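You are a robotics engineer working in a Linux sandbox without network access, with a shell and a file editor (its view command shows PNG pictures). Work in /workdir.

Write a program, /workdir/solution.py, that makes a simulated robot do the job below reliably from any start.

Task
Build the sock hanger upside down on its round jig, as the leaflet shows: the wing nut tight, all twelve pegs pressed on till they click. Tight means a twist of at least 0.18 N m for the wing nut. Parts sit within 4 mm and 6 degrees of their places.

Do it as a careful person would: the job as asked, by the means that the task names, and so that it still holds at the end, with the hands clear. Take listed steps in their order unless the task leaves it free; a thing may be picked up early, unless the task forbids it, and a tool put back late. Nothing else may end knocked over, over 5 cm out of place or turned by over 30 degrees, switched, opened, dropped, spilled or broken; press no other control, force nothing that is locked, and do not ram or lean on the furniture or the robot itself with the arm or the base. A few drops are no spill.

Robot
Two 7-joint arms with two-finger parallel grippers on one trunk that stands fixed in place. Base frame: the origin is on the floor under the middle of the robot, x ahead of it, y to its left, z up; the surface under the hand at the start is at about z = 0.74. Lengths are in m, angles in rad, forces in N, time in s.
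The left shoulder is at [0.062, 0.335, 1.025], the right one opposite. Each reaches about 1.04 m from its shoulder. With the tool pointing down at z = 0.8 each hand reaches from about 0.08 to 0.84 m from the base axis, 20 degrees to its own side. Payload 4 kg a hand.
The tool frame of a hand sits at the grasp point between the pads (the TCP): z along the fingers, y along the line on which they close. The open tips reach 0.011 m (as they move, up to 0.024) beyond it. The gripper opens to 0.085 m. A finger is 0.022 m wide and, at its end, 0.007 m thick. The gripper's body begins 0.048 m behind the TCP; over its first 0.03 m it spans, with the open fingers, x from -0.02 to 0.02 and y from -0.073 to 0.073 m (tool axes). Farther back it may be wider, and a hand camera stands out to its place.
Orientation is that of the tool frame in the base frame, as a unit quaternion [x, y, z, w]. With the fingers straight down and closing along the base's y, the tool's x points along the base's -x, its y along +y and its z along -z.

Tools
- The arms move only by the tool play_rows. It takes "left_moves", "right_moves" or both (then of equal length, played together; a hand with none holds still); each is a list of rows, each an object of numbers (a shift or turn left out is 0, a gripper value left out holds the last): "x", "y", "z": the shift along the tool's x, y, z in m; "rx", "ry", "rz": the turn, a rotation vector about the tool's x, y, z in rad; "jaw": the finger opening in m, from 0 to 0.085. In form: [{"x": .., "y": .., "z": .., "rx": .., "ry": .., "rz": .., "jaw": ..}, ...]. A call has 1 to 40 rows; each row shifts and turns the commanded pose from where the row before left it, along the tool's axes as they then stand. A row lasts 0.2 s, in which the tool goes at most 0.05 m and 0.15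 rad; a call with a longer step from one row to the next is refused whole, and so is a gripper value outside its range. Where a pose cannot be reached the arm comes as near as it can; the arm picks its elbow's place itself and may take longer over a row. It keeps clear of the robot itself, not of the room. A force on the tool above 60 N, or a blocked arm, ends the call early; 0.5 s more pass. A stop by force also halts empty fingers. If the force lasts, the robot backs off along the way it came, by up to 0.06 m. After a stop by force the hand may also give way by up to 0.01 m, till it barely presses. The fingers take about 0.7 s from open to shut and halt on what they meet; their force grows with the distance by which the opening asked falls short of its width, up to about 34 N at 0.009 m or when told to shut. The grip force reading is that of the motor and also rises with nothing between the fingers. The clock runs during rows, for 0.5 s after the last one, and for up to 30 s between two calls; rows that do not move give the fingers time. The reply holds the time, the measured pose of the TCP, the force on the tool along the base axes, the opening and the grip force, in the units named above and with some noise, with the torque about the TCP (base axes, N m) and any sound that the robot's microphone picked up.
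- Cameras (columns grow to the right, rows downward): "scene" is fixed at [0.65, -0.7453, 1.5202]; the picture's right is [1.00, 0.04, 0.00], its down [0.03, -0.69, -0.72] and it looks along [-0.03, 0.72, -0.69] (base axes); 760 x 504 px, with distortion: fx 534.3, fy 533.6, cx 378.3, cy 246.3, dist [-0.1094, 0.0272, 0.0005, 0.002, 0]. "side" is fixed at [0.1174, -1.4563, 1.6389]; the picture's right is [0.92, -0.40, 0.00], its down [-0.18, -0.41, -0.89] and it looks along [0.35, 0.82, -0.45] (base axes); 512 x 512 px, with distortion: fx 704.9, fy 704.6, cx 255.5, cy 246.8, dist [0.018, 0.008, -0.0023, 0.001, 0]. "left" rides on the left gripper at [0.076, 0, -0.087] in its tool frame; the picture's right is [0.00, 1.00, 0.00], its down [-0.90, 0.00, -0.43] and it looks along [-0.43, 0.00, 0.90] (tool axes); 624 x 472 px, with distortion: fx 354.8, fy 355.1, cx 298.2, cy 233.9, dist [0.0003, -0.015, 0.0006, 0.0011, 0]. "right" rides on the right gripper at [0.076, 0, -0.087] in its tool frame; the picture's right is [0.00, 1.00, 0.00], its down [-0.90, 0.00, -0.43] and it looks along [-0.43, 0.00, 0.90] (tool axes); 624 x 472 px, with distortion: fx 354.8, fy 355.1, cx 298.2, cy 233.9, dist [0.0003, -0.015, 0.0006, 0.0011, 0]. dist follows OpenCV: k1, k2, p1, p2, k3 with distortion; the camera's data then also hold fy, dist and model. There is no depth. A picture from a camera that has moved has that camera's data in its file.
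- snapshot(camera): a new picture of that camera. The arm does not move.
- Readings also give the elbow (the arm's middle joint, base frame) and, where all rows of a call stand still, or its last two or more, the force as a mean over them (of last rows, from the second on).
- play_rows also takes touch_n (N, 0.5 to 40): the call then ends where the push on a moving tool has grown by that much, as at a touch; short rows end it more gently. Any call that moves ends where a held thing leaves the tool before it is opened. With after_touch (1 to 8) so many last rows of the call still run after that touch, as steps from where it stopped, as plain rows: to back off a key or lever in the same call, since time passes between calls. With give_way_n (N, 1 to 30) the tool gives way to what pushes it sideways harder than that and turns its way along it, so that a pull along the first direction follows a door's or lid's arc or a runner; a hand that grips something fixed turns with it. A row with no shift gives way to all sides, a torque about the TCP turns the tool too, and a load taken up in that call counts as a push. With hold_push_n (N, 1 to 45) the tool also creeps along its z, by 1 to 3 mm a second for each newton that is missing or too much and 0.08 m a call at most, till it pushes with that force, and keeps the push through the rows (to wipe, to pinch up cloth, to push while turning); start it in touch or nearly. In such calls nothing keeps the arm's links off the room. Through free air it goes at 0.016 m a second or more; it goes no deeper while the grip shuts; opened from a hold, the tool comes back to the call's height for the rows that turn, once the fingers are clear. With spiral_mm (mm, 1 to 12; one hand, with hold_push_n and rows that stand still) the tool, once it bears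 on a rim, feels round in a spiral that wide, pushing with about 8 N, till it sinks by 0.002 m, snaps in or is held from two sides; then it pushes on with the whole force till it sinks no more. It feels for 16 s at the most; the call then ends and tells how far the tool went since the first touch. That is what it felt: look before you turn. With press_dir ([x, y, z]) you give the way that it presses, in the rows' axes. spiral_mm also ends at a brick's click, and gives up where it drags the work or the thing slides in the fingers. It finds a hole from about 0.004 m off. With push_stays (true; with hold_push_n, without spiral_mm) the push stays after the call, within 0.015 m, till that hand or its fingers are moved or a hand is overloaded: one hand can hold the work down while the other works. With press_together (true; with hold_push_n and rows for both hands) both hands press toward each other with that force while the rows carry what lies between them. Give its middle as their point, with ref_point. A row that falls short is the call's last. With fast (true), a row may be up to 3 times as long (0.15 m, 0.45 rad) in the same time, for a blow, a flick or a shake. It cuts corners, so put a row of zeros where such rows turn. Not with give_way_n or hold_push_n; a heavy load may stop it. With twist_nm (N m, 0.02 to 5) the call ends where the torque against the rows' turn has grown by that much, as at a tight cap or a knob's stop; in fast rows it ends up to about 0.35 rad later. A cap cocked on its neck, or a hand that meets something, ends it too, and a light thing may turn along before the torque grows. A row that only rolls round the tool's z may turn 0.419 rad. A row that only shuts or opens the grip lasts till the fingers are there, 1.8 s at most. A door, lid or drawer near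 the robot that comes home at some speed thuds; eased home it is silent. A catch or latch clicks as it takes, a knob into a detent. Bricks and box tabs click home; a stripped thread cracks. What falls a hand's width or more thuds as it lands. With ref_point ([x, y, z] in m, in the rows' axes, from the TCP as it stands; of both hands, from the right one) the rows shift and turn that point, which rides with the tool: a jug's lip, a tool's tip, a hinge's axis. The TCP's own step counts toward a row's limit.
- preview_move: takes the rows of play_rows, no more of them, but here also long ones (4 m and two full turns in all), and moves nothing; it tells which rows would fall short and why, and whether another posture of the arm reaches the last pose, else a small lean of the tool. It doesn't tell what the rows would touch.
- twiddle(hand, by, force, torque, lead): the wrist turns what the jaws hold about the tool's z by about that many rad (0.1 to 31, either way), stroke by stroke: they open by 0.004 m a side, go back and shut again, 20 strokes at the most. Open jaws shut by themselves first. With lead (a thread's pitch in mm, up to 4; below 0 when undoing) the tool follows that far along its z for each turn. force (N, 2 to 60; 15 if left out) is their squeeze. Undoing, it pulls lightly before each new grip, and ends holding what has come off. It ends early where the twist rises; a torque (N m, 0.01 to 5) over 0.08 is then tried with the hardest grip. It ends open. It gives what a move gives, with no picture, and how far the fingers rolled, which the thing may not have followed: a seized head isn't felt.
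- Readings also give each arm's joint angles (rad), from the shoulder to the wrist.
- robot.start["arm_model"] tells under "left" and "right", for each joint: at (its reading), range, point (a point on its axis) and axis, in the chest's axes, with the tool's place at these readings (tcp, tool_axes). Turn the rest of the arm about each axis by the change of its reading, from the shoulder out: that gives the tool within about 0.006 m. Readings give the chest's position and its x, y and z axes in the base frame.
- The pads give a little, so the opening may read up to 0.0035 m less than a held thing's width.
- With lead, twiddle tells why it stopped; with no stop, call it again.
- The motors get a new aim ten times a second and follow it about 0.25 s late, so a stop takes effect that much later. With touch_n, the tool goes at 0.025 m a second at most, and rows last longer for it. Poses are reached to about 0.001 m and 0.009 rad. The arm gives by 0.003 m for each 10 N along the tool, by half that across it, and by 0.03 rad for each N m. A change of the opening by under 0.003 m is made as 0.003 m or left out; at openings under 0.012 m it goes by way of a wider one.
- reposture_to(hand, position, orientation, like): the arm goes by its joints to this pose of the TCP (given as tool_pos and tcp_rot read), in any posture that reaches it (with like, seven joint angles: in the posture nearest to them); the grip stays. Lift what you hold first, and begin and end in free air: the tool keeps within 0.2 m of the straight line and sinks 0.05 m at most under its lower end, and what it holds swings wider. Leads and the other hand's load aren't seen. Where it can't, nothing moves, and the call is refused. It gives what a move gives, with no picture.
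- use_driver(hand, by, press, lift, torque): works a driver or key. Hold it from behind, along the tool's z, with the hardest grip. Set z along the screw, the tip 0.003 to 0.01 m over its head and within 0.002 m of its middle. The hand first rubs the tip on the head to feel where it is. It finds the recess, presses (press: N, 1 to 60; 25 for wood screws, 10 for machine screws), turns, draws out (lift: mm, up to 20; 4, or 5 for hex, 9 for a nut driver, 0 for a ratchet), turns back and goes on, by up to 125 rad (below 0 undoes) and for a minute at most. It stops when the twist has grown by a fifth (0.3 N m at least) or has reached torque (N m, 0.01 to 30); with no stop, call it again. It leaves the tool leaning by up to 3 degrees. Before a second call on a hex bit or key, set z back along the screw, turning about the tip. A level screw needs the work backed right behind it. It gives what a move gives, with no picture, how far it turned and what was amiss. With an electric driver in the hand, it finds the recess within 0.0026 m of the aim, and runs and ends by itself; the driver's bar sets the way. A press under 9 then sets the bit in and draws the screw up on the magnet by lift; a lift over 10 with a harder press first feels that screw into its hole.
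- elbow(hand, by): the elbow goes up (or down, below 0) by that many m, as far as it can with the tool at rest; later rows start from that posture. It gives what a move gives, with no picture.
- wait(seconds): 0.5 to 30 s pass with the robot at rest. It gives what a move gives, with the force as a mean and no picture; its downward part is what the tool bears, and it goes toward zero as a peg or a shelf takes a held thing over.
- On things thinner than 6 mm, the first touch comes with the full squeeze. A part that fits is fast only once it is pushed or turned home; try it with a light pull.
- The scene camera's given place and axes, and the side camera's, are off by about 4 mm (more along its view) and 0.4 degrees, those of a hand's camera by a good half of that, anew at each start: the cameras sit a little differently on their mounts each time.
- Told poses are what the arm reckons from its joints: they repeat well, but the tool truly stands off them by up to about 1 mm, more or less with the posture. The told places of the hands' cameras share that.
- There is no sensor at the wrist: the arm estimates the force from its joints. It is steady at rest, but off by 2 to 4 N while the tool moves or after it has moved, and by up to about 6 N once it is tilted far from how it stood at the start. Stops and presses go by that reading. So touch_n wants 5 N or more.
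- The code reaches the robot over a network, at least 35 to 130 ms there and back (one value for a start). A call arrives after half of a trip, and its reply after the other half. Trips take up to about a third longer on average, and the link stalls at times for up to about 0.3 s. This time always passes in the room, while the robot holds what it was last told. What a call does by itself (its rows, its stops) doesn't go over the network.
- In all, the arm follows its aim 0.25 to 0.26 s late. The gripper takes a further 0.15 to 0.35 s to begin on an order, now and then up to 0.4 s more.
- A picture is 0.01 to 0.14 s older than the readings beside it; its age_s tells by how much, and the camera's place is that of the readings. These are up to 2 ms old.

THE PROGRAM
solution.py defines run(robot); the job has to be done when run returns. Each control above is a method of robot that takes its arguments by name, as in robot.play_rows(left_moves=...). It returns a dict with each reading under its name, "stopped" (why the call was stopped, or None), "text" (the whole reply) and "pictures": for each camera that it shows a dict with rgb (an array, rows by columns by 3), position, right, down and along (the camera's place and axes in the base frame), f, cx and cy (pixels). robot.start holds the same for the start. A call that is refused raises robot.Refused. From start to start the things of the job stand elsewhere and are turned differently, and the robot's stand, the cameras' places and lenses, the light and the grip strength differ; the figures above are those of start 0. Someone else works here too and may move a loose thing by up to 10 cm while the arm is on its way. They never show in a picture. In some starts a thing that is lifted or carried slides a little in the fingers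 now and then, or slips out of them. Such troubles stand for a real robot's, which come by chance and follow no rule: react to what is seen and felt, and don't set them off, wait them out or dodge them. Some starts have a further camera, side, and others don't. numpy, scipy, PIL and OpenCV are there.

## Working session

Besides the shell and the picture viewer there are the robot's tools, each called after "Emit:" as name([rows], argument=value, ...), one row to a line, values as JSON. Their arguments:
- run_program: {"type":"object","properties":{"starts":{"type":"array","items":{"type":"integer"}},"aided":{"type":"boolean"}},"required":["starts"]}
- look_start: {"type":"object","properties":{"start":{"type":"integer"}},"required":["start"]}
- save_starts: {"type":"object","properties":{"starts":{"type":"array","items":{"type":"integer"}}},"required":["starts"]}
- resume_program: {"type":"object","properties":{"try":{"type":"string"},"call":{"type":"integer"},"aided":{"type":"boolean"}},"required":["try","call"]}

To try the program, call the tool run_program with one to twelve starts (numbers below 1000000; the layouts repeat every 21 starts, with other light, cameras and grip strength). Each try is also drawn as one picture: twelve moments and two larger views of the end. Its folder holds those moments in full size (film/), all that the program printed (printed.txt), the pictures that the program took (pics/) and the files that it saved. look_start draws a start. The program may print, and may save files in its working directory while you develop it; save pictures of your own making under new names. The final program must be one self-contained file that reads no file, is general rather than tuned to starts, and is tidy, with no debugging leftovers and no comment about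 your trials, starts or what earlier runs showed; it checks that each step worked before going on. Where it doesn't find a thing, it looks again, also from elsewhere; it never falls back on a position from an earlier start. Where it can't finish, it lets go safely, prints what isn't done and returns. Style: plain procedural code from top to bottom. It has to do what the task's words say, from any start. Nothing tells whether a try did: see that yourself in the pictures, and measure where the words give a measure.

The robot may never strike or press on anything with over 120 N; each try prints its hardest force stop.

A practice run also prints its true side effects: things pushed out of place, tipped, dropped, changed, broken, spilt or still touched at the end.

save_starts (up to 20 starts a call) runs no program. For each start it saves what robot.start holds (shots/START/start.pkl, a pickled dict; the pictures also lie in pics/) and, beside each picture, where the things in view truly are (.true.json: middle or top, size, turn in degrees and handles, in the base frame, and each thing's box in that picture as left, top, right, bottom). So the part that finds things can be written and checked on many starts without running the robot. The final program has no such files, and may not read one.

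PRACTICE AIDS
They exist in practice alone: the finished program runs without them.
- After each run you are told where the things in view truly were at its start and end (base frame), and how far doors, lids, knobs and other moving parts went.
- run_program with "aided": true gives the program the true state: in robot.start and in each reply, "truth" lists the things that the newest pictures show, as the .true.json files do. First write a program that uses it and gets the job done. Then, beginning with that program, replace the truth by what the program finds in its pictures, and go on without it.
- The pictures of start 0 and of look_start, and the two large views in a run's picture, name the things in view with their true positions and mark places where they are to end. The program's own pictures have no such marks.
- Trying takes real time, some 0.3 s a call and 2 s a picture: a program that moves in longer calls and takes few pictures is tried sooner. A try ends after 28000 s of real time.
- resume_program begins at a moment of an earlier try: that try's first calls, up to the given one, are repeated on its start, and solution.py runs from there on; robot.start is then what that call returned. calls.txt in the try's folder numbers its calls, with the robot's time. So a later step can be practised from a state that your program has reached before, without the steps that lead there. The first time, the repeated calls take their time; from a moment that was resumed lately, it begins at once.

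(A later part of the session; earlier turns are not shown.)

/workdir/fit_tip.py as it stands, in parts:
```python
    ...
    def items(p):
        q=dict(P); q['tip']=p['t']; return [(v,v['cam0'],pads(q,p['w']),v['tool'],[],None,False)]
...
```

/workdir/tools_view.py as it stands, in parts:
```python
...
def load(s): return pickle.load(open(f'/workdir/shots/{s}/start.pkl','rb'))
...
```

```bash
cd /workdir && cat src/c_vision.py; cat tmp/t79.py; cat tmp/t71.py
```

```text
# ---------------------------------------------------------------- fitting shapes to pictures

OUTLINE_BIAS = 0.4  # pixels by which blur and glare may move a whole outline in or out
ALL_WAYS = circle(1, corners=24)[:12]


def make_view(picture, hand):
    told = np.eye(4)
    left, _, right = np.linalg.svd(np.array([picture["right"], picture["down"], picture["along"]]).T)
    told[:3, :3], told[:3, 3] = left @ right, picture["position"]
    tool = told @ inv(MOUNT)
    rgb = cv2.GaussianBlur(np.asarray(picture["rgb"], np.float32), (0, 0), 0.6)
    return {"rgb": rgb, "tints": tints(rgb), "tool": tool, "camera": tool @ hand["mount error"] @ MOUNT,
            "focal": np.array([picture["f"], picture.get("fy", picture["f"])]), "centre": (picture["cx"], picture["cy"]),
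            "dist": picture.get("dist", np.zeros(5)), "fingers": shape(finger_solids(hand["opening"]))}


def project(view, points):
    seen = apply(inv(view["camera"]), points)
    flat = np.clip(seen[..., :2] / np.maximum(seen[..., 2:], 1e-3), -1.6, 1.6)
    x, y = flat[..., 0], flat[..., 1]
    k1, k2, p1, p2, k3 = view["dist"]
    r2 = x * x + y * y
    gain = 1 + r2 * (k1 + r2 * (k2 + r2 * k3))
    return np.stack([x * gain + 2 * p1 * x * y + p2 * (r2 + 2 * x * x),
                     y * gain + p1 * (r2 + 2 * y * y) + 2 * p2 * x * y], -1) * view["focal"] + view["centre"]


def in_picture(view, pixels, border=0):
    return ((pixels > border) & (pixels < np.array(view["rgb"].shape[1::-1]) - 1 - border)).all(-1)


def sample(image, pixels, border=cv2.BORDER_REPLICATE):
    if not pixels.size:
        return np.zeros(pixels.shape[:-1] + image.shape[2:], np.float32)
    return cv2.remap(image, pixels.astype(np.float32), None, cv2.INTER_LINEAR, borderMode=border)


def visible_edges(view, part, pose, others):
    """Points, 3 pixels apart, on the lines and the outline of a part, with the way across the edge at each."""
    body = ARM_FACES[np.argmax([pose[2, 2], pose[2, 1], -pose[2, 1]])] if part is ARM else part["body"]
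    eye = apply(inv(pose), view["camera"][:3, 3])
    facing = body["planes"][:, :3] @ eye + body["planes"][:, 3] > 0
    outline = (facing[body["sides"][:, 0]] != facing[body["sides"][:, 1]]) & (part["tint"] is not None)
    pairs = np.r_[body["edges"][outline], body["marks"]]
    outward = np.r_[body["planes"][body["sides"][outline], :3].sum(1), np.zeros((len(body["marks"]), 3))]
    pixels = project(view, apply(pose, body["corners"]))
    spans = np.minimum(length(pixels[pairs[:, 0]] - pixels[pairs[:, 1]]), 600)
    ends = np.cumsum(spans)
    at = np.arange(1.5, ends[-1], 3.0)
    which = np.searchsorted(ends, at)
    first, last = body["corners"][pairs[which, 0]], body["corners"][pairs[which, 1]]
    points = last + (first - last) * ((ends[which] - at) / spans[which])[:, None]
    distance = length(points - eye)
    across = unit(np.cross(last - first, points - eye)) * (distance / view["focal"][0])[:, None]
    across *= np.where((across * outward[which]).sum(1) < 0, -1, 1)[:, None]
    on_outline = which < outline.sum()
    free = np.isinf(np.minimum(first_hit(body, eye, points + 0.7 * across), first_hit(body, eye, points + 2.5 * across)))
    keep = np.where(on_outline, free, first_hit(body, eye, points) > 1 - MM / distance)
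    for other, other_pose, same_colour in others:
        relative = inv(other_pose) @ pose
        for side in (-3, 3):
            hit = first_hit(other, apply(relative, eye), apply(relative, points[keep] + side * across[keep]))
            keep[keep] = np.isinf(hit) if same_colour else hit > 1 - MM / distance[keep]
    where = project(view, apply(pose, points))
    normal = project(view, apply(pose, points + across)) - where
    along = unit(project(view, apply(pose, points + 1e-4 * unit(last - first))) - where)
    normal = unit(normal - along * (normal * along).sum(1, keepdims=True))
    keep &= in_picture(view, where, 4)
    return {"points": points[keep], "where": where[keep], "normal": normal[keep], "outline": on_outline[keep],
            "leeway": np.maximum(1, 0.55 * MM * view["focal"][0] / distance[keep])}


def match_edges(view, part, edges, width):
    """For each edge point, the pixel on the picture's edge that goes with it, and how much that counts."""
    steps = np.arange(-width - 2, width + 2.01, 0.5)
    normal = edges["normal"]
    line = edges["where"][:, None] + steps[None, :, None] * normal[:, None]
    profile = sum(sample(view["rgb"], line + k * normal[:, None, ::-1] * (-1, 1)) for k in (-1, 0, 1)) / 3
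    slope = length(profile[:, 2:] - profile[:, :-2]) / np.sqrt(profile.mean((1, 2)) / 120 + 0.05)[:, None]
    if part["tint"]:
        tint = np.pad(sample(view["tints"][part["tint"]], line), ((0, 0), (3, 3)), "edge")
        slope *= np.where(edges["outline"][:, None], np.clip((tint[:, :-8] - tint[:, 8:]) / 0.25, 0, 1), 1)
    middle, steps = slope[:, 1:-1], steps[2:-2]
    merit = middle / (middle + 25)
    rows = np.arange(len(normal))
    shifts = np.mgrid[-width:width + 1, -width:width + 1].reshape(2, -1).T
    shifts = shifts[length(shifts) <= width]
    votes = merit[rows, np.round((shifts @ normal.T - steps[0]) * 2).astype(int)].sum(1)
    expected = normal @ shifts[np.argmax(votes * (1 - 0.2 * (length(shifts) / width) ** 2))]
    merit *= (middle >= slope[:, :-2]) & (middle >= slope[:, 2:])
    merit *= np.exp(-0.5 * ((steps - expected[:, None]) / (1 + width / 3)) ** 2)
    best = merit.argmax(1)
    before, peak, after = (slope[rows, best + k] for k in range(3))
    offset = steps[best] + 0.25 * np.clip((before - after) / np.minimum(before - 2 * peak + after, -1e-6), -1, 1)
    weight = np.where(merit[rows, best] > 0, np.clip((peak - 4) / 12, 0, 1), 0)
    return edges["where"] + offset[:, None] * normal, weight


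def fit(sights, poses_for, spread, widths, ways=ALL_WAYS):
    """Sets unknowns, expected within their spread of zero, so that modelled edges meet those in the pictures.

    Each sight is (view, part, bodies that may hide it); poses_for gives each sight's pose for the unknowns.
    Gives the unknowns and, for each sight, the share of its edges that fit (in the worst of the ways) and their number.
    """
    x = np.zeros(len(spread))
    for width in widths:
        found = []
        for (view, part, others), pose in zip(sights, poses_for(x * spread)):
            edges = visible_edges(view, part, pose, others)
            found.append((view, edges, *match_edges(view, part, edges, width)))
        if not any(len(weight) for *_, weight in found):
            return x * spread, np.zeros(len(sights)), np.zeros(len(sights))

        def misses(unknowns):
            return np.concatenate([((project(view, apply(pose, edges["points"])) - target) * edges["normal"]).sum(1)
                                   for (view, edges, target, _), pose in zip(found, poses_for(unknowns * spread))])

        weight = np.concatenate([weight for *_, weight in found])
        miss = misses(x)
        slopes = np.stack([(misses(x + 0.01 * step) - miss) / 0.01 for step in np.eye(len(x))], 1)
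        outlines = np.concatenate([edges["outline"] for _, edges, _, _ in found])
        slopes = np.c_[slopes, OUTLINE_BIAS * outlines]
        trust = weight
        for scale in np.geomspace(width, max(0.35, width / 8), 8):
            change = -np.linalg.solve(slopes.T @ (slopes * trust[:, None]) + np.eye(len(x) + 1),
                                      slopes.T @ (trust * miss) + np.r_[x, 0])
            trust = weight / (1 + ((miss + slopes @ change) / scale) ** 2)
        x = x + change[:-1]
    leeway = np.concatenate([edges["leeway"] for _, edges, _, _ in found])
    counts = np.array([len(weight) for *_, weight in found])
    good = np.split(weight * (np.abs(miss + slopes @ change) < leeway), np.cumsum(counts)[:-1])
    facing = [(edges["normal"] @ ways.T) ** 2 for _, edges, _, _ in found]
    shares = [((fits @ faces + 1.5 * fits.sum() / (len(fits) + 6)) / (faces.sum(0) + 1.5)).min() for fits, faces in zip(good, facing)]
    return x * spread, np.array(shares), counts


def best_fit(result):
    return result[1]


def locate(views, part, pose, spread, others=(), pivot=None, widths=(10, 6, 3, 2, 2), ways=ALL_WAYS):
    """Refines a part's pose; spread is in mm and degrees about the pivot. Also gives the share of edges that fit."""
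    pivot = frame(apply(pose, part.get("middle", (0, 0, 0)))) if pivot is None else pivot

    def poses_for(x):
        return [pivot @ frame(x[:3] * MM, x[3:] * DEG) @ inv(pivot) @ pose] * len(views)

    sights = [(view, part, [(view["fingers"], view["tool"], False), *others]) for view in views]
    x, shares, counts = fit(sights, poses_for, np.array(spread, float), widths, ways)
    return poses_for(x)[0], np.average(shares, weights=counts + 1)


# ---------------------------------------------------------------- searching pictures for parts

CELL = 2 * MM


def paint(image, outlines, value):
    for corners in outlines:
        cv2.fillConvexPoly(image, cv2.convexHull(np.round(corners * 16).astype(np.int32)), value, cv2.LINE_8, 4)
    return image


def footprint(body, pose, size):
    """The body seen from straight above, less its hole, on a grid of 2 * size + 1 cells a side."""
    def cells(points):
        return (apply(pose, points)[:, :2] / CELL + size) * 4 + 1.5

    image = paint(np.zeros((8 * size + 4,) * 2, np.float32), [cells(solid) for solid in body["solids"]], 1)
    if len(body["marks"]) > 2 and is_upright(pose):
        paint(image, [cells(body["corners"][body["marks"][:, 0]])], 0)
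    return cv2.resize(image, None, fx=0.25, fy=0.25, interpolation=cv2.INTER_AREA)


def likely_places(view, part, rest, floor, screens):
    """Poses, best first, in which the part's footprint matches its colour; it lies as rest says, on this floor."""
    free = np.ones(view["rgb"].shape[:2], np.float32)
    for body, pose in [(view["fingers"], view["tool"]), *screens]:
        paint(free, [project(view, apply(pose, solid)) for solid in body["solids"]], 0)
    free = cv2.erode(free, np.ones((5, 5), np.uint8))
    eye, axis = view["camera"][:3, 3], view["camera"][:3, 2]
    half = min(0.36, 1.1 * (eye[2] - floor) + 0.04)
    steps = np.arange(-half, half, CELL)
    grid = np.stack([*np.meshgrid(steps, steps), 0 * np.outer(steps, steps)], -1)
    grid += eye + axis * (floor - eye[2]) / min(axis[2], -0.7) * (1, 1, 0) + UP * (floor - eye[2])
    corners = apply(rest, part["body"]["corners"])
    height = np.ptp(corners[:, 2])
    layers = [project(view, grid + UP * z) for z in np.arange(7 * MM, max(height - 0.015, 8 * MM), 0.02)]
    known = np.min([sample(free, layer, cv2.BORDER_CONSTANT) for layer in layers], 0)
    tint = np.min([sample(view["tints"][part["tint"]], layer) for layer in layers], 0)
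    tint -= tint.mean()
    centred = frame(-np.r_[apply(rest, part["middle"])[:2], corners[:, 2].min()]) @ rest
    size = int(length(apply(centred, part["body"]["corners"])[:, :2]).max() / CELL) + 5
    best, best_turn = np.zeros_like(tint), np.zeros_like(tint)
    period = part["period"] if is_upright(rest) else 2 * np.pi
    for turn in np.arange(0, period - 1e-6, 5 * DEG if size > 25 else 15 * DEG):
        inside = footprint(part["body"], spin(turn) @ centred, size)
        window = cv2.dilate(inside, cv2.getStructuringElement(cv2.MORPH_ELLIPSE, (9, 9)))
        count, total, squares, covered, on_part = (
            cv2.filter2D(image, -1, kernel, borderType=cv2.BORDER_CONSTANT)
            for image, kernel in ((known, window), (known * tint, window), (known * tint * tint, window),
                                  (known, inside), (known * tint, inside)))
        count = np.maximum(count, 1)
        variance = np.maximum(covered - covered ** 2 / count, 1) * (np.abs(squares - total ** 2 / count) + 0.03 * count)
        match = (on_part - covered * total / count) / np.sqrt(variance) * np.clip(covered / inside.sum() / 0.7, 0, 1)
        best_turn = np.where(match > best, turn, best_turn)
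        best = np.maximum(best, match)
    peaks = np.argwhere((best == cv2.dilate(best, np.ones((11, 11), np.uint8))) & (best > 0.45))
    return [frame(grid[i, j]) @ spin(best_turn[i, j]) @ centred for i, j in sorted(peaks, key=lambda p: -best[tuple(p)])]


def search(view, part, rest, floor, screens):
    """Poses in which the view may show a whole part of this kind, lying as rest says on this floor."""
    middle, others = frame(part["middle"]), [(body, pose, False) for body, pose in screens]
    if part is ARM:
        tries = [frame((slide, 0, 0)) for slide in (-7 * MM, 0, 7 * MM)]
    elif part is PEG and is_upright(rest):
        tries = [spin(turn * DEG) for turn in range(0, 180, 30)]
    else:
        tries = [np.eye(4)]
    found = []
    for place in likely_places(view, part, rest, floor, screens)[:20]:
        fits = [locate([view], part, place @ middle @ change @ inv(middle), (3, 3, 0.3, 0.2, 0.2, 10), others,
                       widths=(5, 3, 2, 2)) for change in tries]
        found.append(max(fits, key=best_fit)[0])
    return [pose for pose in found if in_picture(view, project(view, apply(pose, part["body"]["corners"]))).all()]
exec(open('/workdir/tmp/u_base.py').read())
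from PIL import Image
run='046_start130'
def pic(i):
    f=glob.glob(f'/workdir/runs/{run}/pics/{i:03d}_*.png')[0]
    c=json.load(open(f[:-3]+'json')); c['rgb']=np.array(Image.open(f).convert('RGB')); return c
ids=sorted(int(f.split('/')[-1][:3]) for f in glob.glob(f'/workdir/runs/{run}/pics/*_right.png'))[1:]
job,arms=make_job(inner=0,outer=0); hand=job['right']; hand['opening']=0.085
it=iter(ids)
def look_from(*a,**k): return make_view(pic(next(it)),hand)
j2=dict(job,built=[]); find_hub(j2,hand)
hand['opening']=0.028
for i in (640,642,654,664,673,675,682,684,696):
    v=make_view(pic(i),hand)
    r=[locate([v],PEG,frame((0.756,-0.043,0.8337))@spin(y*DEG),(1.5,1.5,1,1,1,6)) for y in (149,142)]
    print(i,[(p6(p)[:4].round(1),round(s,2)) for p,s in r])
exec(open('/workdir/off.py').read())
run=sys.argv[1]; lo=int(sys.argv[2]); hi=int(sys.argv[3])
files=[f for f in sorted(glob.glob(f'/workdir/runs/{run}/pics/*.png'),key=lambda f:int(f.split('/')[-1].split('_')[0])) if '/000_' not in f]
calls=[(int(l.split()[0]),l.split()[1]) for l in open(f'/workdir/runs/{run}/calls.txt') if 'snapshot' in l]
for (n,t),f in zip(calls,files):
    if lo<=n<=hi:
        c=json.load(open(f[:-3]+'json')); T=np.eye(4); T[:3,:3]=np.array([c['right'],c['down'],c['along']]).T; T[:3,3]=c['position']
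        u,_,v=np.linalg.svd(T[:3,:3]); T[:3,:3]=u@v
        s=split(T@inv(MOUNT)); print(n,t,f.split('/')[-1][:5],(s[:3]/MM).round().astype(int),(s[3:]/DEG).round().astype(int),end=' | ')
```

```bash
cd /workdir && ls runs | tail -20; ls runs/046_start130 | head -20; sed -n 560,640p runs/046_start130/calls.txt; cat tmp/u_base.py
```

```text
042_start117
042_start118
042_start119
042_start120
042_start121
043_start108
044_start108
045_start98
046_start122
046_start123
046_start124
046_start125
046_start126
046_start127
046_start128
046_start129
046_start130
046_start131
046_start132
046_start133
calls.txt
film
film.png
pics
printed.txt
solution.py
560 1070.0 s play_rows
561 1071.2 s play_rows
562 1072.3 s play_rows
563 1072.4 s snapshot
564 1077.0 s play_rows
565 1077.0 s snapshot
566 1078.3 s play_rows
567 1080.5 s play_rows
568 1081.7 s play_rows
569 1083.0 s play_rows
570 1084.6 s play_rows
571 1086.8 s play_rows
572 1092.8 s play_rows
573 1095.8 s play_rows
574 1095.8 s snapshot
575 1097.7 s play_rows
576 1097.7 s snapshot
577 1099.4 s play_rows
578 1099.4 s snapshot
579 1101.7 s play_rows
580 1103.0 s play_rows
581 1104.4 s play_rows
582 1105.8 s play_rows
583 1107.1 s play_rows
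584 1108.7 s play_rows
585 1110.0 s play_rows
586 1111.2 s play_rows
587 1111.2 s snapshot
588 1115.6 s play_rows
589 1115.7 s snapshot
590 1117.0 s play_rows
591 1119.2 s play_rows
592 1120.3 s play_rows
593 1121.7 s play_rows
594 1123.2 s play_rows
595 1124.8 s play_rows
596 1128.0 s play_rows
597 1132.0 s play_rows
598 1132.2 s snapshot
599 1134.7 s play_rows
600 1134.8 s snapshot
601 1136.7 s play_rows
602 1136.7 s snapshot
603 1139.2 s play_rows
604 1140.6 s play_rows
605 1141.8 s play_rows
606 1143.1 s play_rows
607 1144.3 s play_rows
608 1144.3 s snapshot
609 1150.3 s play_rows
610 1150.4 s snapshot
611 1151.7 s play_rows
612 1153.9 s play_rows
613 1155.1 s play_rows
614 1156.4 s play_rows
615 1158.0 s play_rows
616 1159.8 s play_rows
617 1161.2 s play_rows
618 1164.0 s play_rows
619 1164.0 s snapshot
620 1166.2 s play_rows
621 1166.3 s snapshot
622 1168.9 s play_rows
623 1170.2 s play_rows
624 1171.6 s play_rows
625 1173.0 s play_rows
626 1174.2 s play_rows
627 1175.3 s play_rows
628 1175.4 s snapshot
629 1179.1 s play_rows
630 1179.1 s snapshot
631 1180.4 s play_rows
632 1182.6 s play_rows
633 1183.8 s play_rows
634 1185.1 s play_rows
635 1186.7 s play_rows
636 1189.0 s play_rows
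637 1192.2 s play_rows
638 1195.6 s play_rows
639 1195.8 s snapshot
640 1198.0 s play_rows
exec(open('/workdir/off.py').read())
class R: pass
robot=R(); robot.start=pickle.load(open('/workdir/shots/0/start.pkl','rb'))
def make_job(skip=(None,), inner=6, outer=6, on_board=0, hubyaw=28):
    job=new_job(robot); job['hand']=job['right']
    job['hub']=frame((0.6853,0,0.8225))@spin(hubyaw*DEG)
    arms=[new_place(ARM, spin(k*60*DEG)@frame((PIN_RADIUS,0,0))) for k in range(6)]
    job['built']=arms+[new_place(COVER, frame(ARM_HEIGHT*UP)),new_place(NUT, frame(NUT_SEAT*UP))]
    job['built']+=[new_place(PEG, frame((STUDS[0],0,ARM_HEIGHT)),a) for a in arms[:inner]]
    job['built']+=[new_place(PEG, frame((STUDS[1],0,ARM_HEIGHT)),a) for k,a in enumerate(arms[:outer]) if k not in skip]
    spots=[(x,y,0.7505) for y in (-0.362,-0.314,-0.266,-0.218) for x in (0.555,0.61,0.665)]
    job['board']=[(BOARD_PATCH,frame(s)) for s in spots]
    job['loose']=[{'part':PEG,'pose':frame(s)@spin(90*DEG),'merit':1} for s in spots[:on_board]]
    job['ceiling']=job['hub'][2,3]+ARM_HEIGHT+PEG_HEIGHT+0.008
    return job,arms
def lay(job,part,x,y,yaw,rest):
    t={'part':part,'pose':spin(yaw*DEG)@part['rests'][rest],'merit':1}
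    t['pose']=frame(np.array([x,y,0.74])-np.r_[middle_of(t)[:2],bottom_of(t)])@t['pose']
    job['loose'].append(t); return t
```

```bash
cd /workdir && python tmp/t71.py 046_start130 540 680; cat src/z_debug.py; cat build.py
```

```text
542 1032.5 594_r [787  55 929] [  15  -29 -153] | 544 1039.1 596_r [ 612 -274  859] [-38   0  90] | 553 1060.1 605_r [691 132 977] [ 38  -1 -92] | 555 1062.3 607_r [690 133 921] [ 38  -1 -92] | 563 1072.4 616_r [690 113 928] [ 38  -1 -91] | 565 1077.0 618_r [ 556 -353  859] [ 38   1 -88] | 574 1095.8 627_r [793 -67 942] [-20 -32 147] | 576 1097.7 629_r [793 -66 921] [-20 -32 147] | 578 1099.4 631_r [792 -66 920] [-20 -32 147] | 587 1111.2 640_r [777 -54 926] [-20 -33 148] | 589 1115.7 642_r [ 667 -346  869] [-15   0  89] | 598 1132.2 652_r [567  78 978] [ -8 -13 147] | 600 1134.8 654_r [567  76 923] [ -8 -13 148] | 602 1136.7 656_r [568  77 922] [ -8 -13 148] | 608 1144.3 662_r [560  82 934] [ -8 -13 147] | 610 1150.4 664_r [ 613 -377  866] [ 15   0 -89] | 619 1164.0 673_r [ 683 -137  942] [ 15   0 -91] | 621 1166.3 675_r [ 681 -138  923] [ 15   0 -92] | 628 1175.4 682_r [ 681 -145  935] [ 15  -1 -92] | 630 1179.1 684_r [ 556 -378  867] [ 15   0 -91] | 639 1195.8 694_r [563 -62 944] [   7  -13 -153] | 641 1198.1 696_r [560 -63 923] [   7  -13 -152] | 649 1208.5 704_r [554 -66 933] [   7  -14 -153] | 

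# ================================================================ debug only
import pickle, sys, io, time as _time, traceback, base64
np.set_printoptions(precision=1, suppress=True, linewidth=200)
_LIMIT = 6000; _T0 = _time.time(); _LOG = open('log.txt', 'w'); _T = {'views': [], 'fits': [], 'calls': 0, 'depth': 0}
def log(*a): print('%4d' % _T['calls'], *a, file=_LOG, flush=True)
def p6(T): return np.r_[T[:3, 3] / MM, Rotation.from_matrix(T[:3, :3]).as_euler('ZYX') / DEG]
def t6(T): return p6(T @ DOWNWARD) * [1, 1, 1, 1, -1, 1]
_CONST = {k: v for k, v in list(globals().items()) if isinstance(v, dict) and k.isupper() and not k.startswith('_')}
_CONST.update({k + '.body': v['body'] for k, v in list(_CONST.items()) if 'body' in v})
class _P(pickle.Pickler):
    def persistent_id(self, o):
        if isinstance(o, _Proxy): return 'robot'
        if isinstance(o, dict):
            for k, v in _CONST.items():
                if v is o: return k
def _load(f, robot=None):
    class U(pickle.Unpickler):
        def persistent_load(self, k): return robot if k == 'robot' else _CONST[k]
    return U(f).load()
class _Proxy:
    def __init__(s, r): s._r = r; s.start = r.start; s.Refused = r.Refused
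    def __getattr__(s, n):
        f = getattr(s._r, n)
        def g(**k):
            assert _time.time() - _T0 < _LIMIT, 'dev limit'
            _T['calls'] += 1
            try: r = f(**k)
            except s.Refused as e: log('REFUSED', n, str(e)[:300]); raise
            _T['last'] = r
            if n not in ('snapshot', 'preview_move'):
                hs = [h for h in ('left', 'right') if h + '_moves' in k or k.get('hand') == h] or ['right']; h = hs[0]
                known = ('time', 'chest', 'left_', 'right_', 'stopped')
                extra = [l for l in r['text'].split('\n') if not l.startswith(known) and 'joints allow' not in l]
                T = frame(r[h + '_tool_pos'], Rotation.from_quat(r[h + '_tcp_rot']).as_rotvec())
                log('   ', n[:4], h[0], len(k.get(h + '_moves', [])), t6(T), 'F', r[h + '_force'], 'Mz', r[h + '_moment'][2], 'w %.1f' % (r[h + '_opening'] / MM), 'j7', r[h + '_joint angles'][6],
                    't', r['time'], 'W%d' % (_time.time() - _T0), 'q%.1f/%.1f/%.1f' % tuple(r[h + '_joint angles'][i] for i in (2, 4, 5)), 'E%.2f/%.2f/%.2f' % tuple(r[h + '_elbow']), {a: b for a, b in k.items() if 'moves' not in a} or '', r['stopped'] or '', extra or '')
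            return r
        return g
_make_view = make_view
def make_view(picture, hand):
    v = _make_view(picture, hand); v['id'] = len(_T['views'])
    _T['views'].append((dict(picture), hand['mount error'], hand['opening'], _T['calls'])); return v
_locate = locate
def locate(views, part, pose, spread, others=(), pivot=None, **k):
    out, share = _locate(views, part, pose, spread, others, pivot, **k)
    if not _T['depth']:
        _T['fits'].append(dict(views=[v['id'] for v in views], part=part, pose=pose, spread=spread, others=others, pivot=pivot, k=k, out=out, share=share))
        ref = pivot if pivot is not None else frame(pose[:3, 3])
        log('  fit#%d v%d' % (len(_T['fits']) - 1, views[0]['id']), part['name'], 'held' if pivot is not None else '', p6(out), 'd', p6(inv(ref) @ out @ inv(pose) @ ref), 'share %.2f' % share)
    return out, share
def _wrap(name, quiet=False, after=None):
    if name not in globals(): return
    f = globals()[name]
    def g(*a, **k):
        if not quiet: log('>', name, *[x.get('name') or x.get('part', {}).get('name', '') for x in a if isinstance(x, dict) and 'robot' not in x])
        _T['depth'] += quiet
        try: r = f(*a, **k)
        finally: _T['depth'] -= quiet
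        if after: after(r, *a)
        return r
    globals()[name] = g
def _save(job, tag):
    _P(open('job_%04d_%s.pkl' % (_T['calls'], tag), 'wb')).dump(job)
def _loose(job): return [(t['part']['name'][0] + ('' if is_upright(t['pose']) else '/%d' % (np.arccos(t['pose'][2, 2]) / DEG)), *np.round(np.r_[middle_of(t)[:2] / MM, bottom_of(t) / MM, p6(t['pose'])[3]]).astype(int).tolist(), round(float(t.get('merit',0)), 2)) for t in job['loose']]
_wrap('search', True); _wrap('scan', True, lambda r, job, views, part, th: log('  scan v%d' % views[0]['id'], part['name'], th, 'missing', missing(job, part), 'W%d' % (_time.time() - _T0)))
_wrap('find_hub', True, lambda r, job, hand: (log('hub', p6(job['hub']), 'mount', p6(hand['mount error'])), _save(job, 'hub')))
_wrap('hunt', False, lambda r, job, hand, part: (log('loose', [t for t in _loose(job) if t[0][0] == part['name'][0]]), _save(job, 'hunt')))
_wrap('survey', False, lambda r, job, *a: (log('loose', [t for t in _loose(job) if t[0][0] in [p['name'][0] for p in a[1]]]), _save(job, 'survey')))
_wrap('fetch', False, lambda r, job, *a: _save(job, 'fetch'))
_wrap('note_loss', False, lambda r, job, *a: print('loss', _T['calls'], end='; '))
_wrap('follow_hub', True, lambda r, job, view, *a: log('  hub v%d' % view['id'], p6(job['hub'])[[0, 1, 3]], np.array([yaw_of(t['play']) / DEG for t in built(job, ARM)]), 's', ''.join('%d' % min(9, s * 10) for s in r)))
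_wrap('press', True, lambda r, job, hand, place, f: log('  pressed', np.array(off_place(job, hand, place)) / (MM, MM, DEG), '%.1f' % (off_place(job, hand, place)[1] / MM), job['heard']))
_wrap('line_up', False, lambda r, job, hand, place, h: log('  lined', r, np.array(off_place(job, hand, place)) / (MM, MM, DEG) if hand['load'] else ''))
_wrap('is_in_place', False, lambda r, *a: log('  in place', r))
for _n in ('pick_up', 'put_down', 'give_back', 'let_go', 'drag', 'press_on', 'change_hands', 'look_over'): _wrap(_n)
for _n in ('fill', 'straighten_arms'): _wrap(_n, False, lambda r, job, *a, n=_n: _save(job, n))
_run = run
def _finish():
    _P(open('trace.pkl', 'wb')).dump({'views': _T['views'], 'fits': _T['fits']})
def _resume(robot, blob, calls):
    job = _load(io.BytesIO(base64.b64decode(blob)), robot); _T['calls'] = calls
    for t in job['loose']: t.setdefault('merit', t.get('share'))
    for h in ('left', 'right'): job[h].setdefault('model', _MODEL[h])
    robot.start.setdefault('chest position', [0, 0, 1.025])
    if 'left_tool_pos' in robot.start: take_readings(job, robot.start)
    return job
def run(robot):
    try: (_body if '_body' in globals() else _run)(_Proxy(robot))
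    except Exception: log(traceback.format_exc()); print(traceback.format_exc().splitlines()[-1][:100])
    finally: _finish()
"""build.py [final] | [job.pkl body.py]"""
import sys,glob,base64,re
src=''.join(open(f).read() for f in sorted(glob.glob('/workdir/src/[a-y]_*.py')))
a=sys.argv[1:]
if a!=['final']:
    src+=open('/workdir/src/z_debug.py').read()
    if a and a[0].endswith('.py'): src+=open(a[0]).read()
    elif a:
        f=glob.glob(a[0])[0]; n=int(re.search(r'job_(\d+)',f).group(1)); print('resume at call',n)
        body=''.join('    '+l for l in open(a[1]))
        import pickle; src+='_MODEL='+repr(pickle.load(open('/workdir/shots/0/start.pkl','rb'))['arm_model'])
        src+=f"\ndef _body(robot):\n    job=_resume(robot,{base64.b64encode(open(f,'rb').read())!r},{n}); left,right=job['left'],job['right']\n{body}\n"
open('/workdir/solution.py','w').write(src)
compile(src,'solution.py','exec')
```

```bash
cd /workdir && cat > solution.py <<'EOF'
def run(robot):
    for cam in ("scene",):
        r = robot.snapshot(camera=cam)
        for t in r.get("truth", []):
            if "peg" in str(t.get("name", "")):
                print({k: v for k, v in t.items() if k in ("name", "middle", "turn", "turn_deg")})
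EOF
```

```text
(no output)
```

Emit:
resume_program(try="046_start130", call=588)

```text
start 130: the program ran to its end; ended at 1116 s after 1 calls; force stops 0; side effects: none; picture: runs/047_start130/film.png
truly, at the start (base frame, m): hanger arm middle [0.54, 0.295, 0.75], turned 90.0 degrees; hanger arm middle [0.589, 0.293, 0.75], turned 85.0 degrees; hanger arm middle [0.636, 0.302, 0.75], turned 85.0 degrees; hanger arm middle [0.687, 0.317, 0.75], turned 89.0 degrees; hanger arm middle [0.731, 0.326, 0.75], turned 85.0 degrees; hanger arm middle [0.811, 0.302, 0.75], turned 72.0 degrees; hub cover middle [0.82, -0.169, 0.744], turned -90.0 degrees; hanger peg middle [0.555, -0.218, 0.784], turned -90.0 degrees; hanger peg middle [0.555, -0.266, 0.784], turned -90.0 degrees; hanger peg middle [0.555, -0.314, 0.784], turned -90.0 degrees; hanger peg middle [0.555, -0.362, 0.784], turned -90.0 degrees; hanger peg middle [0.61, -0.218, 0.784], turned -90.0 degrees; hanger peg middle [0.61, -0.266, 0.784], turned -90.0 degrees; hanger peg middle [0.61, -0.314, 0.784], turned -90.0 degrees; hanger peg middle [0.61, -0.362, 0.784], turned -90.0 degrees; hanger peg middle [0.665, -0.218, 0.784], turned -90.0 degrees
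truly, at the end (base frame, m): hanger arm middle [0.688, 0.083, 0.833], turned 88.0 degrees; hanger arm middle [0.759, 0.039, 0.833], turned 27.0 degrees; hanger arm middle [0.754, -0.042, 0.833], turned -32.0 degrees; hanger arm middle [0.682, -0.08, 0.833], turned -92.0 degrees; hanger arm middle [0.612, -0.036, 0.833], turned -153.0 degrees; hanger arm middle [0.616, 0.045, 0.833], turned 148.0 degrees; hub cover middle [0.685, 0.0, 0.838], turned -125.0 degrees; hanger peg middle [0.756, -0.043, 0.868], turned 148.0 degrees; hanger peg middle [0.61, -0.037, 0.868], turned 26.0 degrees; hanger peg middle [0.8, -0.071, 0.868], turned 148.0 degrees; hanger peg middle [0.555, -0.362, 0.784], turned -90.0 degrees; hanger peg middle [0.688, 0.085, 0.868], turned -91.0 degrees; hanger peg middle [0.682, -0.082, 0.868], turned 88.0 degrees; hanger peg middle [0.689, 0.138, 0.868], turned 89.0 degrees; hanger peg middle [0.61, -0.362, 0.784], turned -90.0 degrees; hanger peg middle [0.76, 0.04, 0.868], turned 27.0 degrees
```

```bash
cd /workdir && cat solution.py && ls tmp/solution_046.py
```

```text
def run(robot):
    for cam in ("scene",):
        r = robot.snapshot(camera=cam)
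        for t in r.get("truth", []):
            if "peg" in str(t.get("name", "")):
                print({k: v for k, v in t.items() if k in ("name", "middle", "turn", "turn_deg")})
tmp/solution_046.py
```

Emit:
resume_program(try="046_start130", call=608)

```text
start 130: the program ran to its end; ended at 1144 s after 1 calls; force stops 0; side effects: none; picture: runs/048_start130/film.png
truly, at the start (base frame, m): hanger arm middle [0.54, 0.295, 0.75], turned 90.0 degrees; hanger arm middle [0.589, 0.293, 0.75], turned 85.0 degrees; hanger arm middle [0.636, 0.302, 0.75], turned 85.0 degrees; hanger arm middle [0.687, 0.317, 0.75], turned 89.0 degrees; hanger arm middle [0.731, 0.326, 0.75], turned 85.0 degrees; hanger arm middle [0.811, 0.302, 0.75], turned 72.0 degrees; hub cover middle [0.82, -0.169, 0.744], turned -90.0 degrees; hanger peg middle [0.555, -0.218, 0.784], turned -90.0 degrees; hanger peg middle [0.555, -0.266, 0.784], turned -90.0 degrees; hanger peg middle [0.555, -0.314, 0.784], turned -90.0 degrees; hanger peg middle [0.555, -0.362, 0.784], turned -90.0 degrees; hanger peg middle [0.61, -0.218, 0.784], turned -90.0 degrees; hanger peg middle [0.61, -0.266, 0.784], turned -90.0 degrees; hanger peg middle [0.61, -0.314, 0.784], turned -90.0 degrees; hanger peg middle [0.61, -0.362, 0.784], turned -90.0 degrees; hanger peg middle [0.665, -0.218, 0.784], turned -90.0 degrees
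truly, at the end (base frame, m): hanger arm middle [0.687, 0.084, 0.833], turned 89.0 degrees; hanger arm middle [0.758, 0.04, 0.833], turned 27.0 degrees; hanger arm middle [0.754, -0.042, 0.833], turned -31.0 degrees; hanger arm middle [0.682, -0.08, 0.833], turned -92.0 degrees; hanger arm middle [0.612, -0.035, 0.833], turned -153.0 degrees; hanger arm middle [0.616, 0.045, 0.833], turned 148.0 degrees; hub cover middle [0.685, 0.001, 0.838], turned -125.0 degrees; hanger peg middle [0.755, -0.043, 0.868], turned 142.0 degrees; hanger peg middle [0.61, -0.036, 0.868], turned 27.0 degrees; hanger peg middle [0.8, -0.07, 0.868], turned 148.0 degrees; hanger peg middle [0.555, -0.362, 0.784], turned -90.0 degrees; hanger peg middle [0.687, 0.085, 0.868], turned -91.0 degrees; hanger peg middle [0.682, -0.082, 0.868], turned 88.0 degrees; hanger peg middle [0.688, 0.138, 0.868], turned 89.0 degrees; hanger peg middle [0.61, -0.362, 0.784], turned -90.0 degrees; hanger peg middle [0.76, 0.041, 0.868], turned 27.0 degrees
```

Emit:
resume_program(try="046_start130", call=598)

```text
start 130: the program ran to its end; ended at 1132 s after 1 calls; force stops 0; side effects: sd peg12 is still touched; picture: runs/049_start130/film.png
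truly, at the start (base frame, m): hanger arm middle [0.54, 0.295, 0.75], turned 90.0 degrees; hanger arm middle [0.589, 0.293, 0.75], turned 85.0 degrees; hanger arm middle [0.636, 0.302, 0.75], turned 85.0 degrees; hanger arm middle [0.687, 0.317, 0.75], turned 89.0 degrees; hanger arm middle [0.731, 0.326, 0.75], turned 85.0 degrees; hanger arm middle [0.811, 0.302, 0.75], turned 72.0 degrees; hub cover middle [0.82, -0.169, 0.744], turned -90.0 degrees; hanger peg middle [0.555, -0.218, 0.784], turned -90.0 degrees; hanger peg middle [0.555, -0.266, 0.784], turned -90.0 degrees; hanger peg middle [0.555, -0.314, 0.784], turned -90.0 degrees; hanger peg middle [0.555, -0.362, 0.784], turned -90.0 degrees; hanger peg middle [0.61, -0.218, 0.784], turned -90.0 degrees; hanger peg middle [0.61, -0.266, 0.784], turned -90.0 degrees; hanger peg middle [0.61, -0.314, 0.784], turned -90.0 degrees; hanger peg middle [0.61, -0.362, 0.784], turned -90.0 degrees; hanger peg middle [0.665, -0.218, 0.784], turned -90.0 degrees
truly, at the end (base frame, m): hanger arm middle [0.688, 0.083, 0.833], turned 88.0 degrees; hanger arm middle [0.759, 0.039, 0.833], turned 27.0 degrees; hanger arm middle [0.754, -0.042, 0.833], turned -32.0 degrees; hanger arm middle [0.682, -0.08, 0.833], turned -92.0 degrees; hanger arm middle [0.612, -0.036, 0.833], turned -153.0 degrees; hanger arm middle [0.616, 0.045, 0.833], turned 148.0 degrees; hub cover middle [0.685, 0.0, 0.838], turned -125.0 degrees; hanger peg middle [0.756, -0.043, 0.868], turned 148.0 degrees; hanger peg middle [0.61, -0.037, 0.868], turned 26.0 degrees; hanger peg middle [0.8, -0.071, 0.868], turned 148.0 degrees; hanger peg middle [0.555, -0.362, 0.784], turned -90.0 degrees; hanger peg middle [0.688, 0.085, 0.868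], turned -91.0 degrees; hanger peg middle [0.682, -0.082, 0.868], turned 88.0 degrees; hanger peg middle [0.689, 0.138, 0.868], turned 89.0 degrees; hanger peg middle [0.61, -0.362, 0.784], turned -90.0 degrees; hanger peg middle [0.76, 0.04, 0.868], turned 27.0 degrees
```

```bash
cd /workdir && python build.py final && cmp solution.py tmp/solution_046.py && echo restored; cp -r src tmp/src_046; cat tmp/head108.py tmp/b108.py | cut -c1-400; tail -5 runs/046_start130/calls.txt; cat off.py; cat tmp/ed.py
```

```text
restored
_MODEL={'left': {'at': [0.3742, 0.14207, -0.29985, 1.37288, 0.04119, 1.63171, 2.47453], 'range': [[-3.05433, 3.05433], [-2.19911, 2.19911], [-3.05433, 3.05433], [0.03491, 2.53073], [-3.05433, 3.05433], [-2.04204, 2.04204], [-3.05433, 3.05433]], 'point': [[0.06, 0.33, -0.1284], [0.062, 0.335, 0.0], [0.092, 0.33, 0.2083], [0.1158, 0.3142, 0.4168], [0.2751, 0.1802, 0.43], [0.3579, 0.1146, 0.4365], [0
def _job108(robot):
    robot.start['arm_model']=_MODEL; robot.start.setdefault('chest position',[0,0,1.025])
    job=new_job(robot); job['hand']=hand=job['right']
    hand['mount error']=frame(np.array((1.53,0.58,-0.35))*MM,np.array((0.02,0.13,0.07))*DEG)
    job['hub']=frame((0.6848,-0.0015,0.82266))@spin(28*DEG); job['table']=0.74016
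    arms=[new_place(ARM, spin(k*60*DEG)@frame((PIN_RADIUS,0,0))) for k in range(6)]
    job['built']=arms+[new_place(COVER, frame(ARM_HEIGHT*UP)),new_place(NUT, frame(NUT_SEAT*UP))]
    job['built']+=[new_place(PEG, frame((STUDS[0],0,ARM_HEIGHT)),a) for a in arms]
    job['built']+=[new_place(PEG, frame((STUDS[1],0,ARM_HEIGHT)),a) for k,a in enumerate(arms) if k!=3]
    job['board']=[(BOARD_PATCH,frame((x,y,0.7505))) for y in (-0.362,-0.314,-0.266,-0.218) for x in (0.555,0.61,0.665)]
    job['ceiling']=job['hub'][2,3]+ARM_HEIGHT+PEG_HEIGHT+0.008
    look_over(job,hand)
    return job,hand,new_place(PEG, frame((STUDS[1],0,ARM_HEIGHT)),arms[3])
_MODEL={'left': {'at': [0.3742, 0.14207, -0.29985, 1.37288, 0.04119, 1.63171, 2.47453], 'range': [[-3.05433, 3.05433], [-2.19911, 2.19911], [-3.05433, 3.05433], [0.03491, 2.53073], [-3.05433, 3.05433], [-2.04204, 2.04204], [-3.05433, 3.05433]], 'point': [[0.06, 0.33, -0.1284], [0.062, 0.335, 0.0], [0.092, 0.33, 0.2083], [0.1158, 0.3142, 0.4168], [0.2751, 0.1802, 0.43], [0.3579, 0.1146, 0.4365], [0
def _job108(robot):
    robot.start['arm_model']=_MODEL; robot.start.setdefault('chest position',[0,0,1.025])
    job=new_job(robot); job['hand']=hand=job['right']
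    hand['mount error']=frame(np.array((1.53,0.58,-0.35))*MM,np.array((0.02,0.13,0.07))*DEG)
    job['hub']=frame((0.6848,-0.0015,0.82266))@spin(28*DEG); job['table']=0.74016
    arms=[new_place(ARM, spin(k*60*DEG)@frame((PIN_RADIUS,0,0))) for k in range(6)]
    job['built']=arms+[new_place(COVER, frame(ARM_HEIGHT*UP)),new_place(NUT, frame(NUT_SEAT*UP))]
    job['built']+=[new_place(PEG, frame((STUDS[0],0,ARM_HEIGHT)),a) for a in arms]
    job['built']+=[new_place(PEG, frame((STUDS[1],0,ARM_HEIGHT)),a) for k,a in enumerate(arms) if k!=3]
    job['board']=[(BOARD_PATCH,frame((x,y,0.7505))) for y in (-0.362,-0.314,-0.266,-0.218) for x in (0.555,0.61,0.665)]
    job['ceiling']=job['hub'][2,3]+ARM_HEIGHT+PEG_HEIGHT+0.008
    look_over(job,hand)
    return job,hand,new_place(PEG, frame((STUDS[1],0,ARM_HEIGHT)),arms[3])
def _body(robot):
    global points_
    job,hand,place=_job108(robot)
    target=np.array([0.667,-0.121,0.74]); centre=job['hub'][:3,3]
    scan(job,[look_from(job,hand,target,job['ceiling']-0.74+0.14,azimuth(centre-target)-azimuth(hand['shoulder']-target),(25+more)*DEG,lean*DEG) for more,lean in ((0,25),(17,0),(0,-25))],PEG,True)
    log(_loose(job))
    t=job['loose'][0]; p=plan_drag(job,hand,t); log('plan',p and (t6(p[0]),p[1]))
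    drag(job,hand,t,*p)
    fill(job,[place],press_on)
    park(job,job['hand'])
646 1206.0 s play_rows
647 1207.3 s play_rows
648 1208.5 s play_rows
649 1208.5 s snapshot
650 1212.5 s play_rows
import sys,glob,pickle,time,json
import numpy as np
np.set_printoptions(precision=2,suppress=True,linewidth=170)
for f in sorted(glob.glob('/workdir/src/[a-y]_*.py')): exec(compile(open(f).read(),f,'exec'))
from tools_view import shots,sheet,load
def overlay(view,items,s=2,pad=20,size=None,whole=False):
    L=[visible_edges(view,p,pose,[(view['fingers'],view['tool'],False)]*(p is not PADS)+list(o))['where'] for p,pose,o in items]
    raw=view['raw']; P=np.concatenate(L+[np.zeros((0,2))])
    if whole or not len(P): x0,y0,x1,y1=0,0,raw.shape[1],raw.shape[0]
    else: x0,y0=np.maximum(P.min(0)-pad,0).astype(int); x1,y1=np.minimum(P.max(0)+pad,raw.shape[1::-1]).astype(int)
    if size: s=size/max(x1-x0,y1-y0)
    im=cv2.resize(raw[y0:y1,x0:x1],None,fx=s,fy=s,interpolation=cv2.INTER_CUBIC)
    for pts,col in zip(L,[(0,255,0),(255,0,255),(0,255,255),(255,255,0)]*20):
        for p in pts: cv2.circle(im,tuple(np.round(((p-[x0,y0]+0.5)*s-0.5)*16).astype(int)),13,col,-1,cv2.LINE_AA,4)
    return im
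def mkv(c,err=np.eye(4)):
    v=make_view(c,{'mount error':err,'opening':c['w']}); v['raw']=c['rgb']; return v
def p6(T): return np.r_[T[:3,3]/MM,Rotation.from_matrix(T[:3,:3]).as_euler('ZYX')/DEG]
_CONST={k:v for k,v in list(globals().items()) if isinstance(v,dict) and k.isupper()}
_CONST.update({k+'.body':v['body'] for k,v in list(_CONST.items()) if 'body' in v})
def unp(f):
    class U(pickle.Unpickler):
        def persistent_load(self,k): return None if k=='robot' else _CONST.get(k)
    return U(open(f,'rb')).load()
def trace(run): return unp(glob.glob(f'/workdir/runs/{run}*/trace.pkl')[0])
def tview(T,i):
    c,err,w,_=T['views'][i]; v=make_view(c,{'mount error':err,'opening':w}); v['raw']=c['rgb']; return v
def sub(f,a,b,n=1):
    f='/workdir/src/'+f; s=open(f).read(); assert s.count(a)==n,(f,a,s.count(a))
    open(f,'w').write(s.replace(a,b))
def repl(f,start,end,new):
    f='/workdir/src/'+f; s=open(f).read(); i=s.index(start); j=s.index(end,i+1) if end else len(s)
    open(f,'w').write(s[:i]+new+s[j:])
```

```bash
cd /workdir && ls runs/041_*/ -d; ls runs/041_start98 | head -70 | tr '\n' ' '; python - <<'EOF'
import json,glob
f=glob.glob('/workdir/shots/0/pics/*scene.true.json')[0]
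d=json.load(open(f)); print(str(d)[:700])
EOF
```

```text
runs/041_start100/
runs/041_start101/
runs/041_start102/
runs/041_start103/
runs/041_start104/
runs/041_start105/
runs/041_start106/
runs/041_start107/
runs/041_start113/
runs/041_start114/
runs/041_start98/
runs/041_start99/
calls.txt film film.png job_0006_hub.pkl job_0014_hunt.pkl job_0014_survey.pkl job_0020_hub.pkl job_0028_hunt.pkl job_0028_survey.pkl job_0036_fetch.pkl job_0058_fetch.pkl job_0078_fetch.pkl job_0098_fetch.pkl job_0116_fetch.pkl job_0148_fetch.pkl job_0169_fill.pkl job_0177_fetch.pkl job_0190_fill.pkl job_0209_fetch.pkl job_0411_straighten_arms.pkl job_0423_fill.pkl job_0483_straighten_arms.pkl job_0490_fetch.pkl job_0513_fetch.pkl job_0533_fetch.pkl job_0556_fetch.pkl job_0579_fetch.pkl job_0601_fetch.pkl job_0617_fill.pkl job_0624_fetch.pkl job_0650_fetch.pkl job_0671_fetch.pkl job_0693_fetch.pkl job_0714_fetch.pkl job_0740_fetch.pkl job_0756_fill.pkl log.txt pics printed.txt solution.py trace.pkl {'time_s': 0.0, 'things': [{'name': 'hanger arm', 'centre': [0.512, 0.276, 0.75], 'size': [0.136, 0.014, 0.021], 'yaw': 88.0, 'tilt': 0, 'foot_top_z': [0.74, 0.761], 'box': [332, 164, 344, 202]}, {'name': 'hanger arm', 'centre': [0.567, 0.162, 0.75], 'size': [0.136, 0.014, 0.021], 'yaw': 110.0, 'tilt': 0, 'foot_top_z': [0.74, 0.761], 'box': [347, 193, 357, 207]}, {'name': 'hanger arm', 'centre': [0.628, 0.293, 0.75], 'size': [0.136, 0.014, 0.021], 'yaw': 83.0, 'tilt': 0, 'foot_top_z': [0.74, 0.761], 'box': [380, 160, 393, 194]}, {'name': 'hanger arm', 'centre': [0.686, 0.256, 0.75], 'size': [0.136, 0.014, 0.021], 'yaw': 86.0, 'tilt': 0, 'foot_top_z': [0.74, 0.761], 'box': [408, 170, 416, 190
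```

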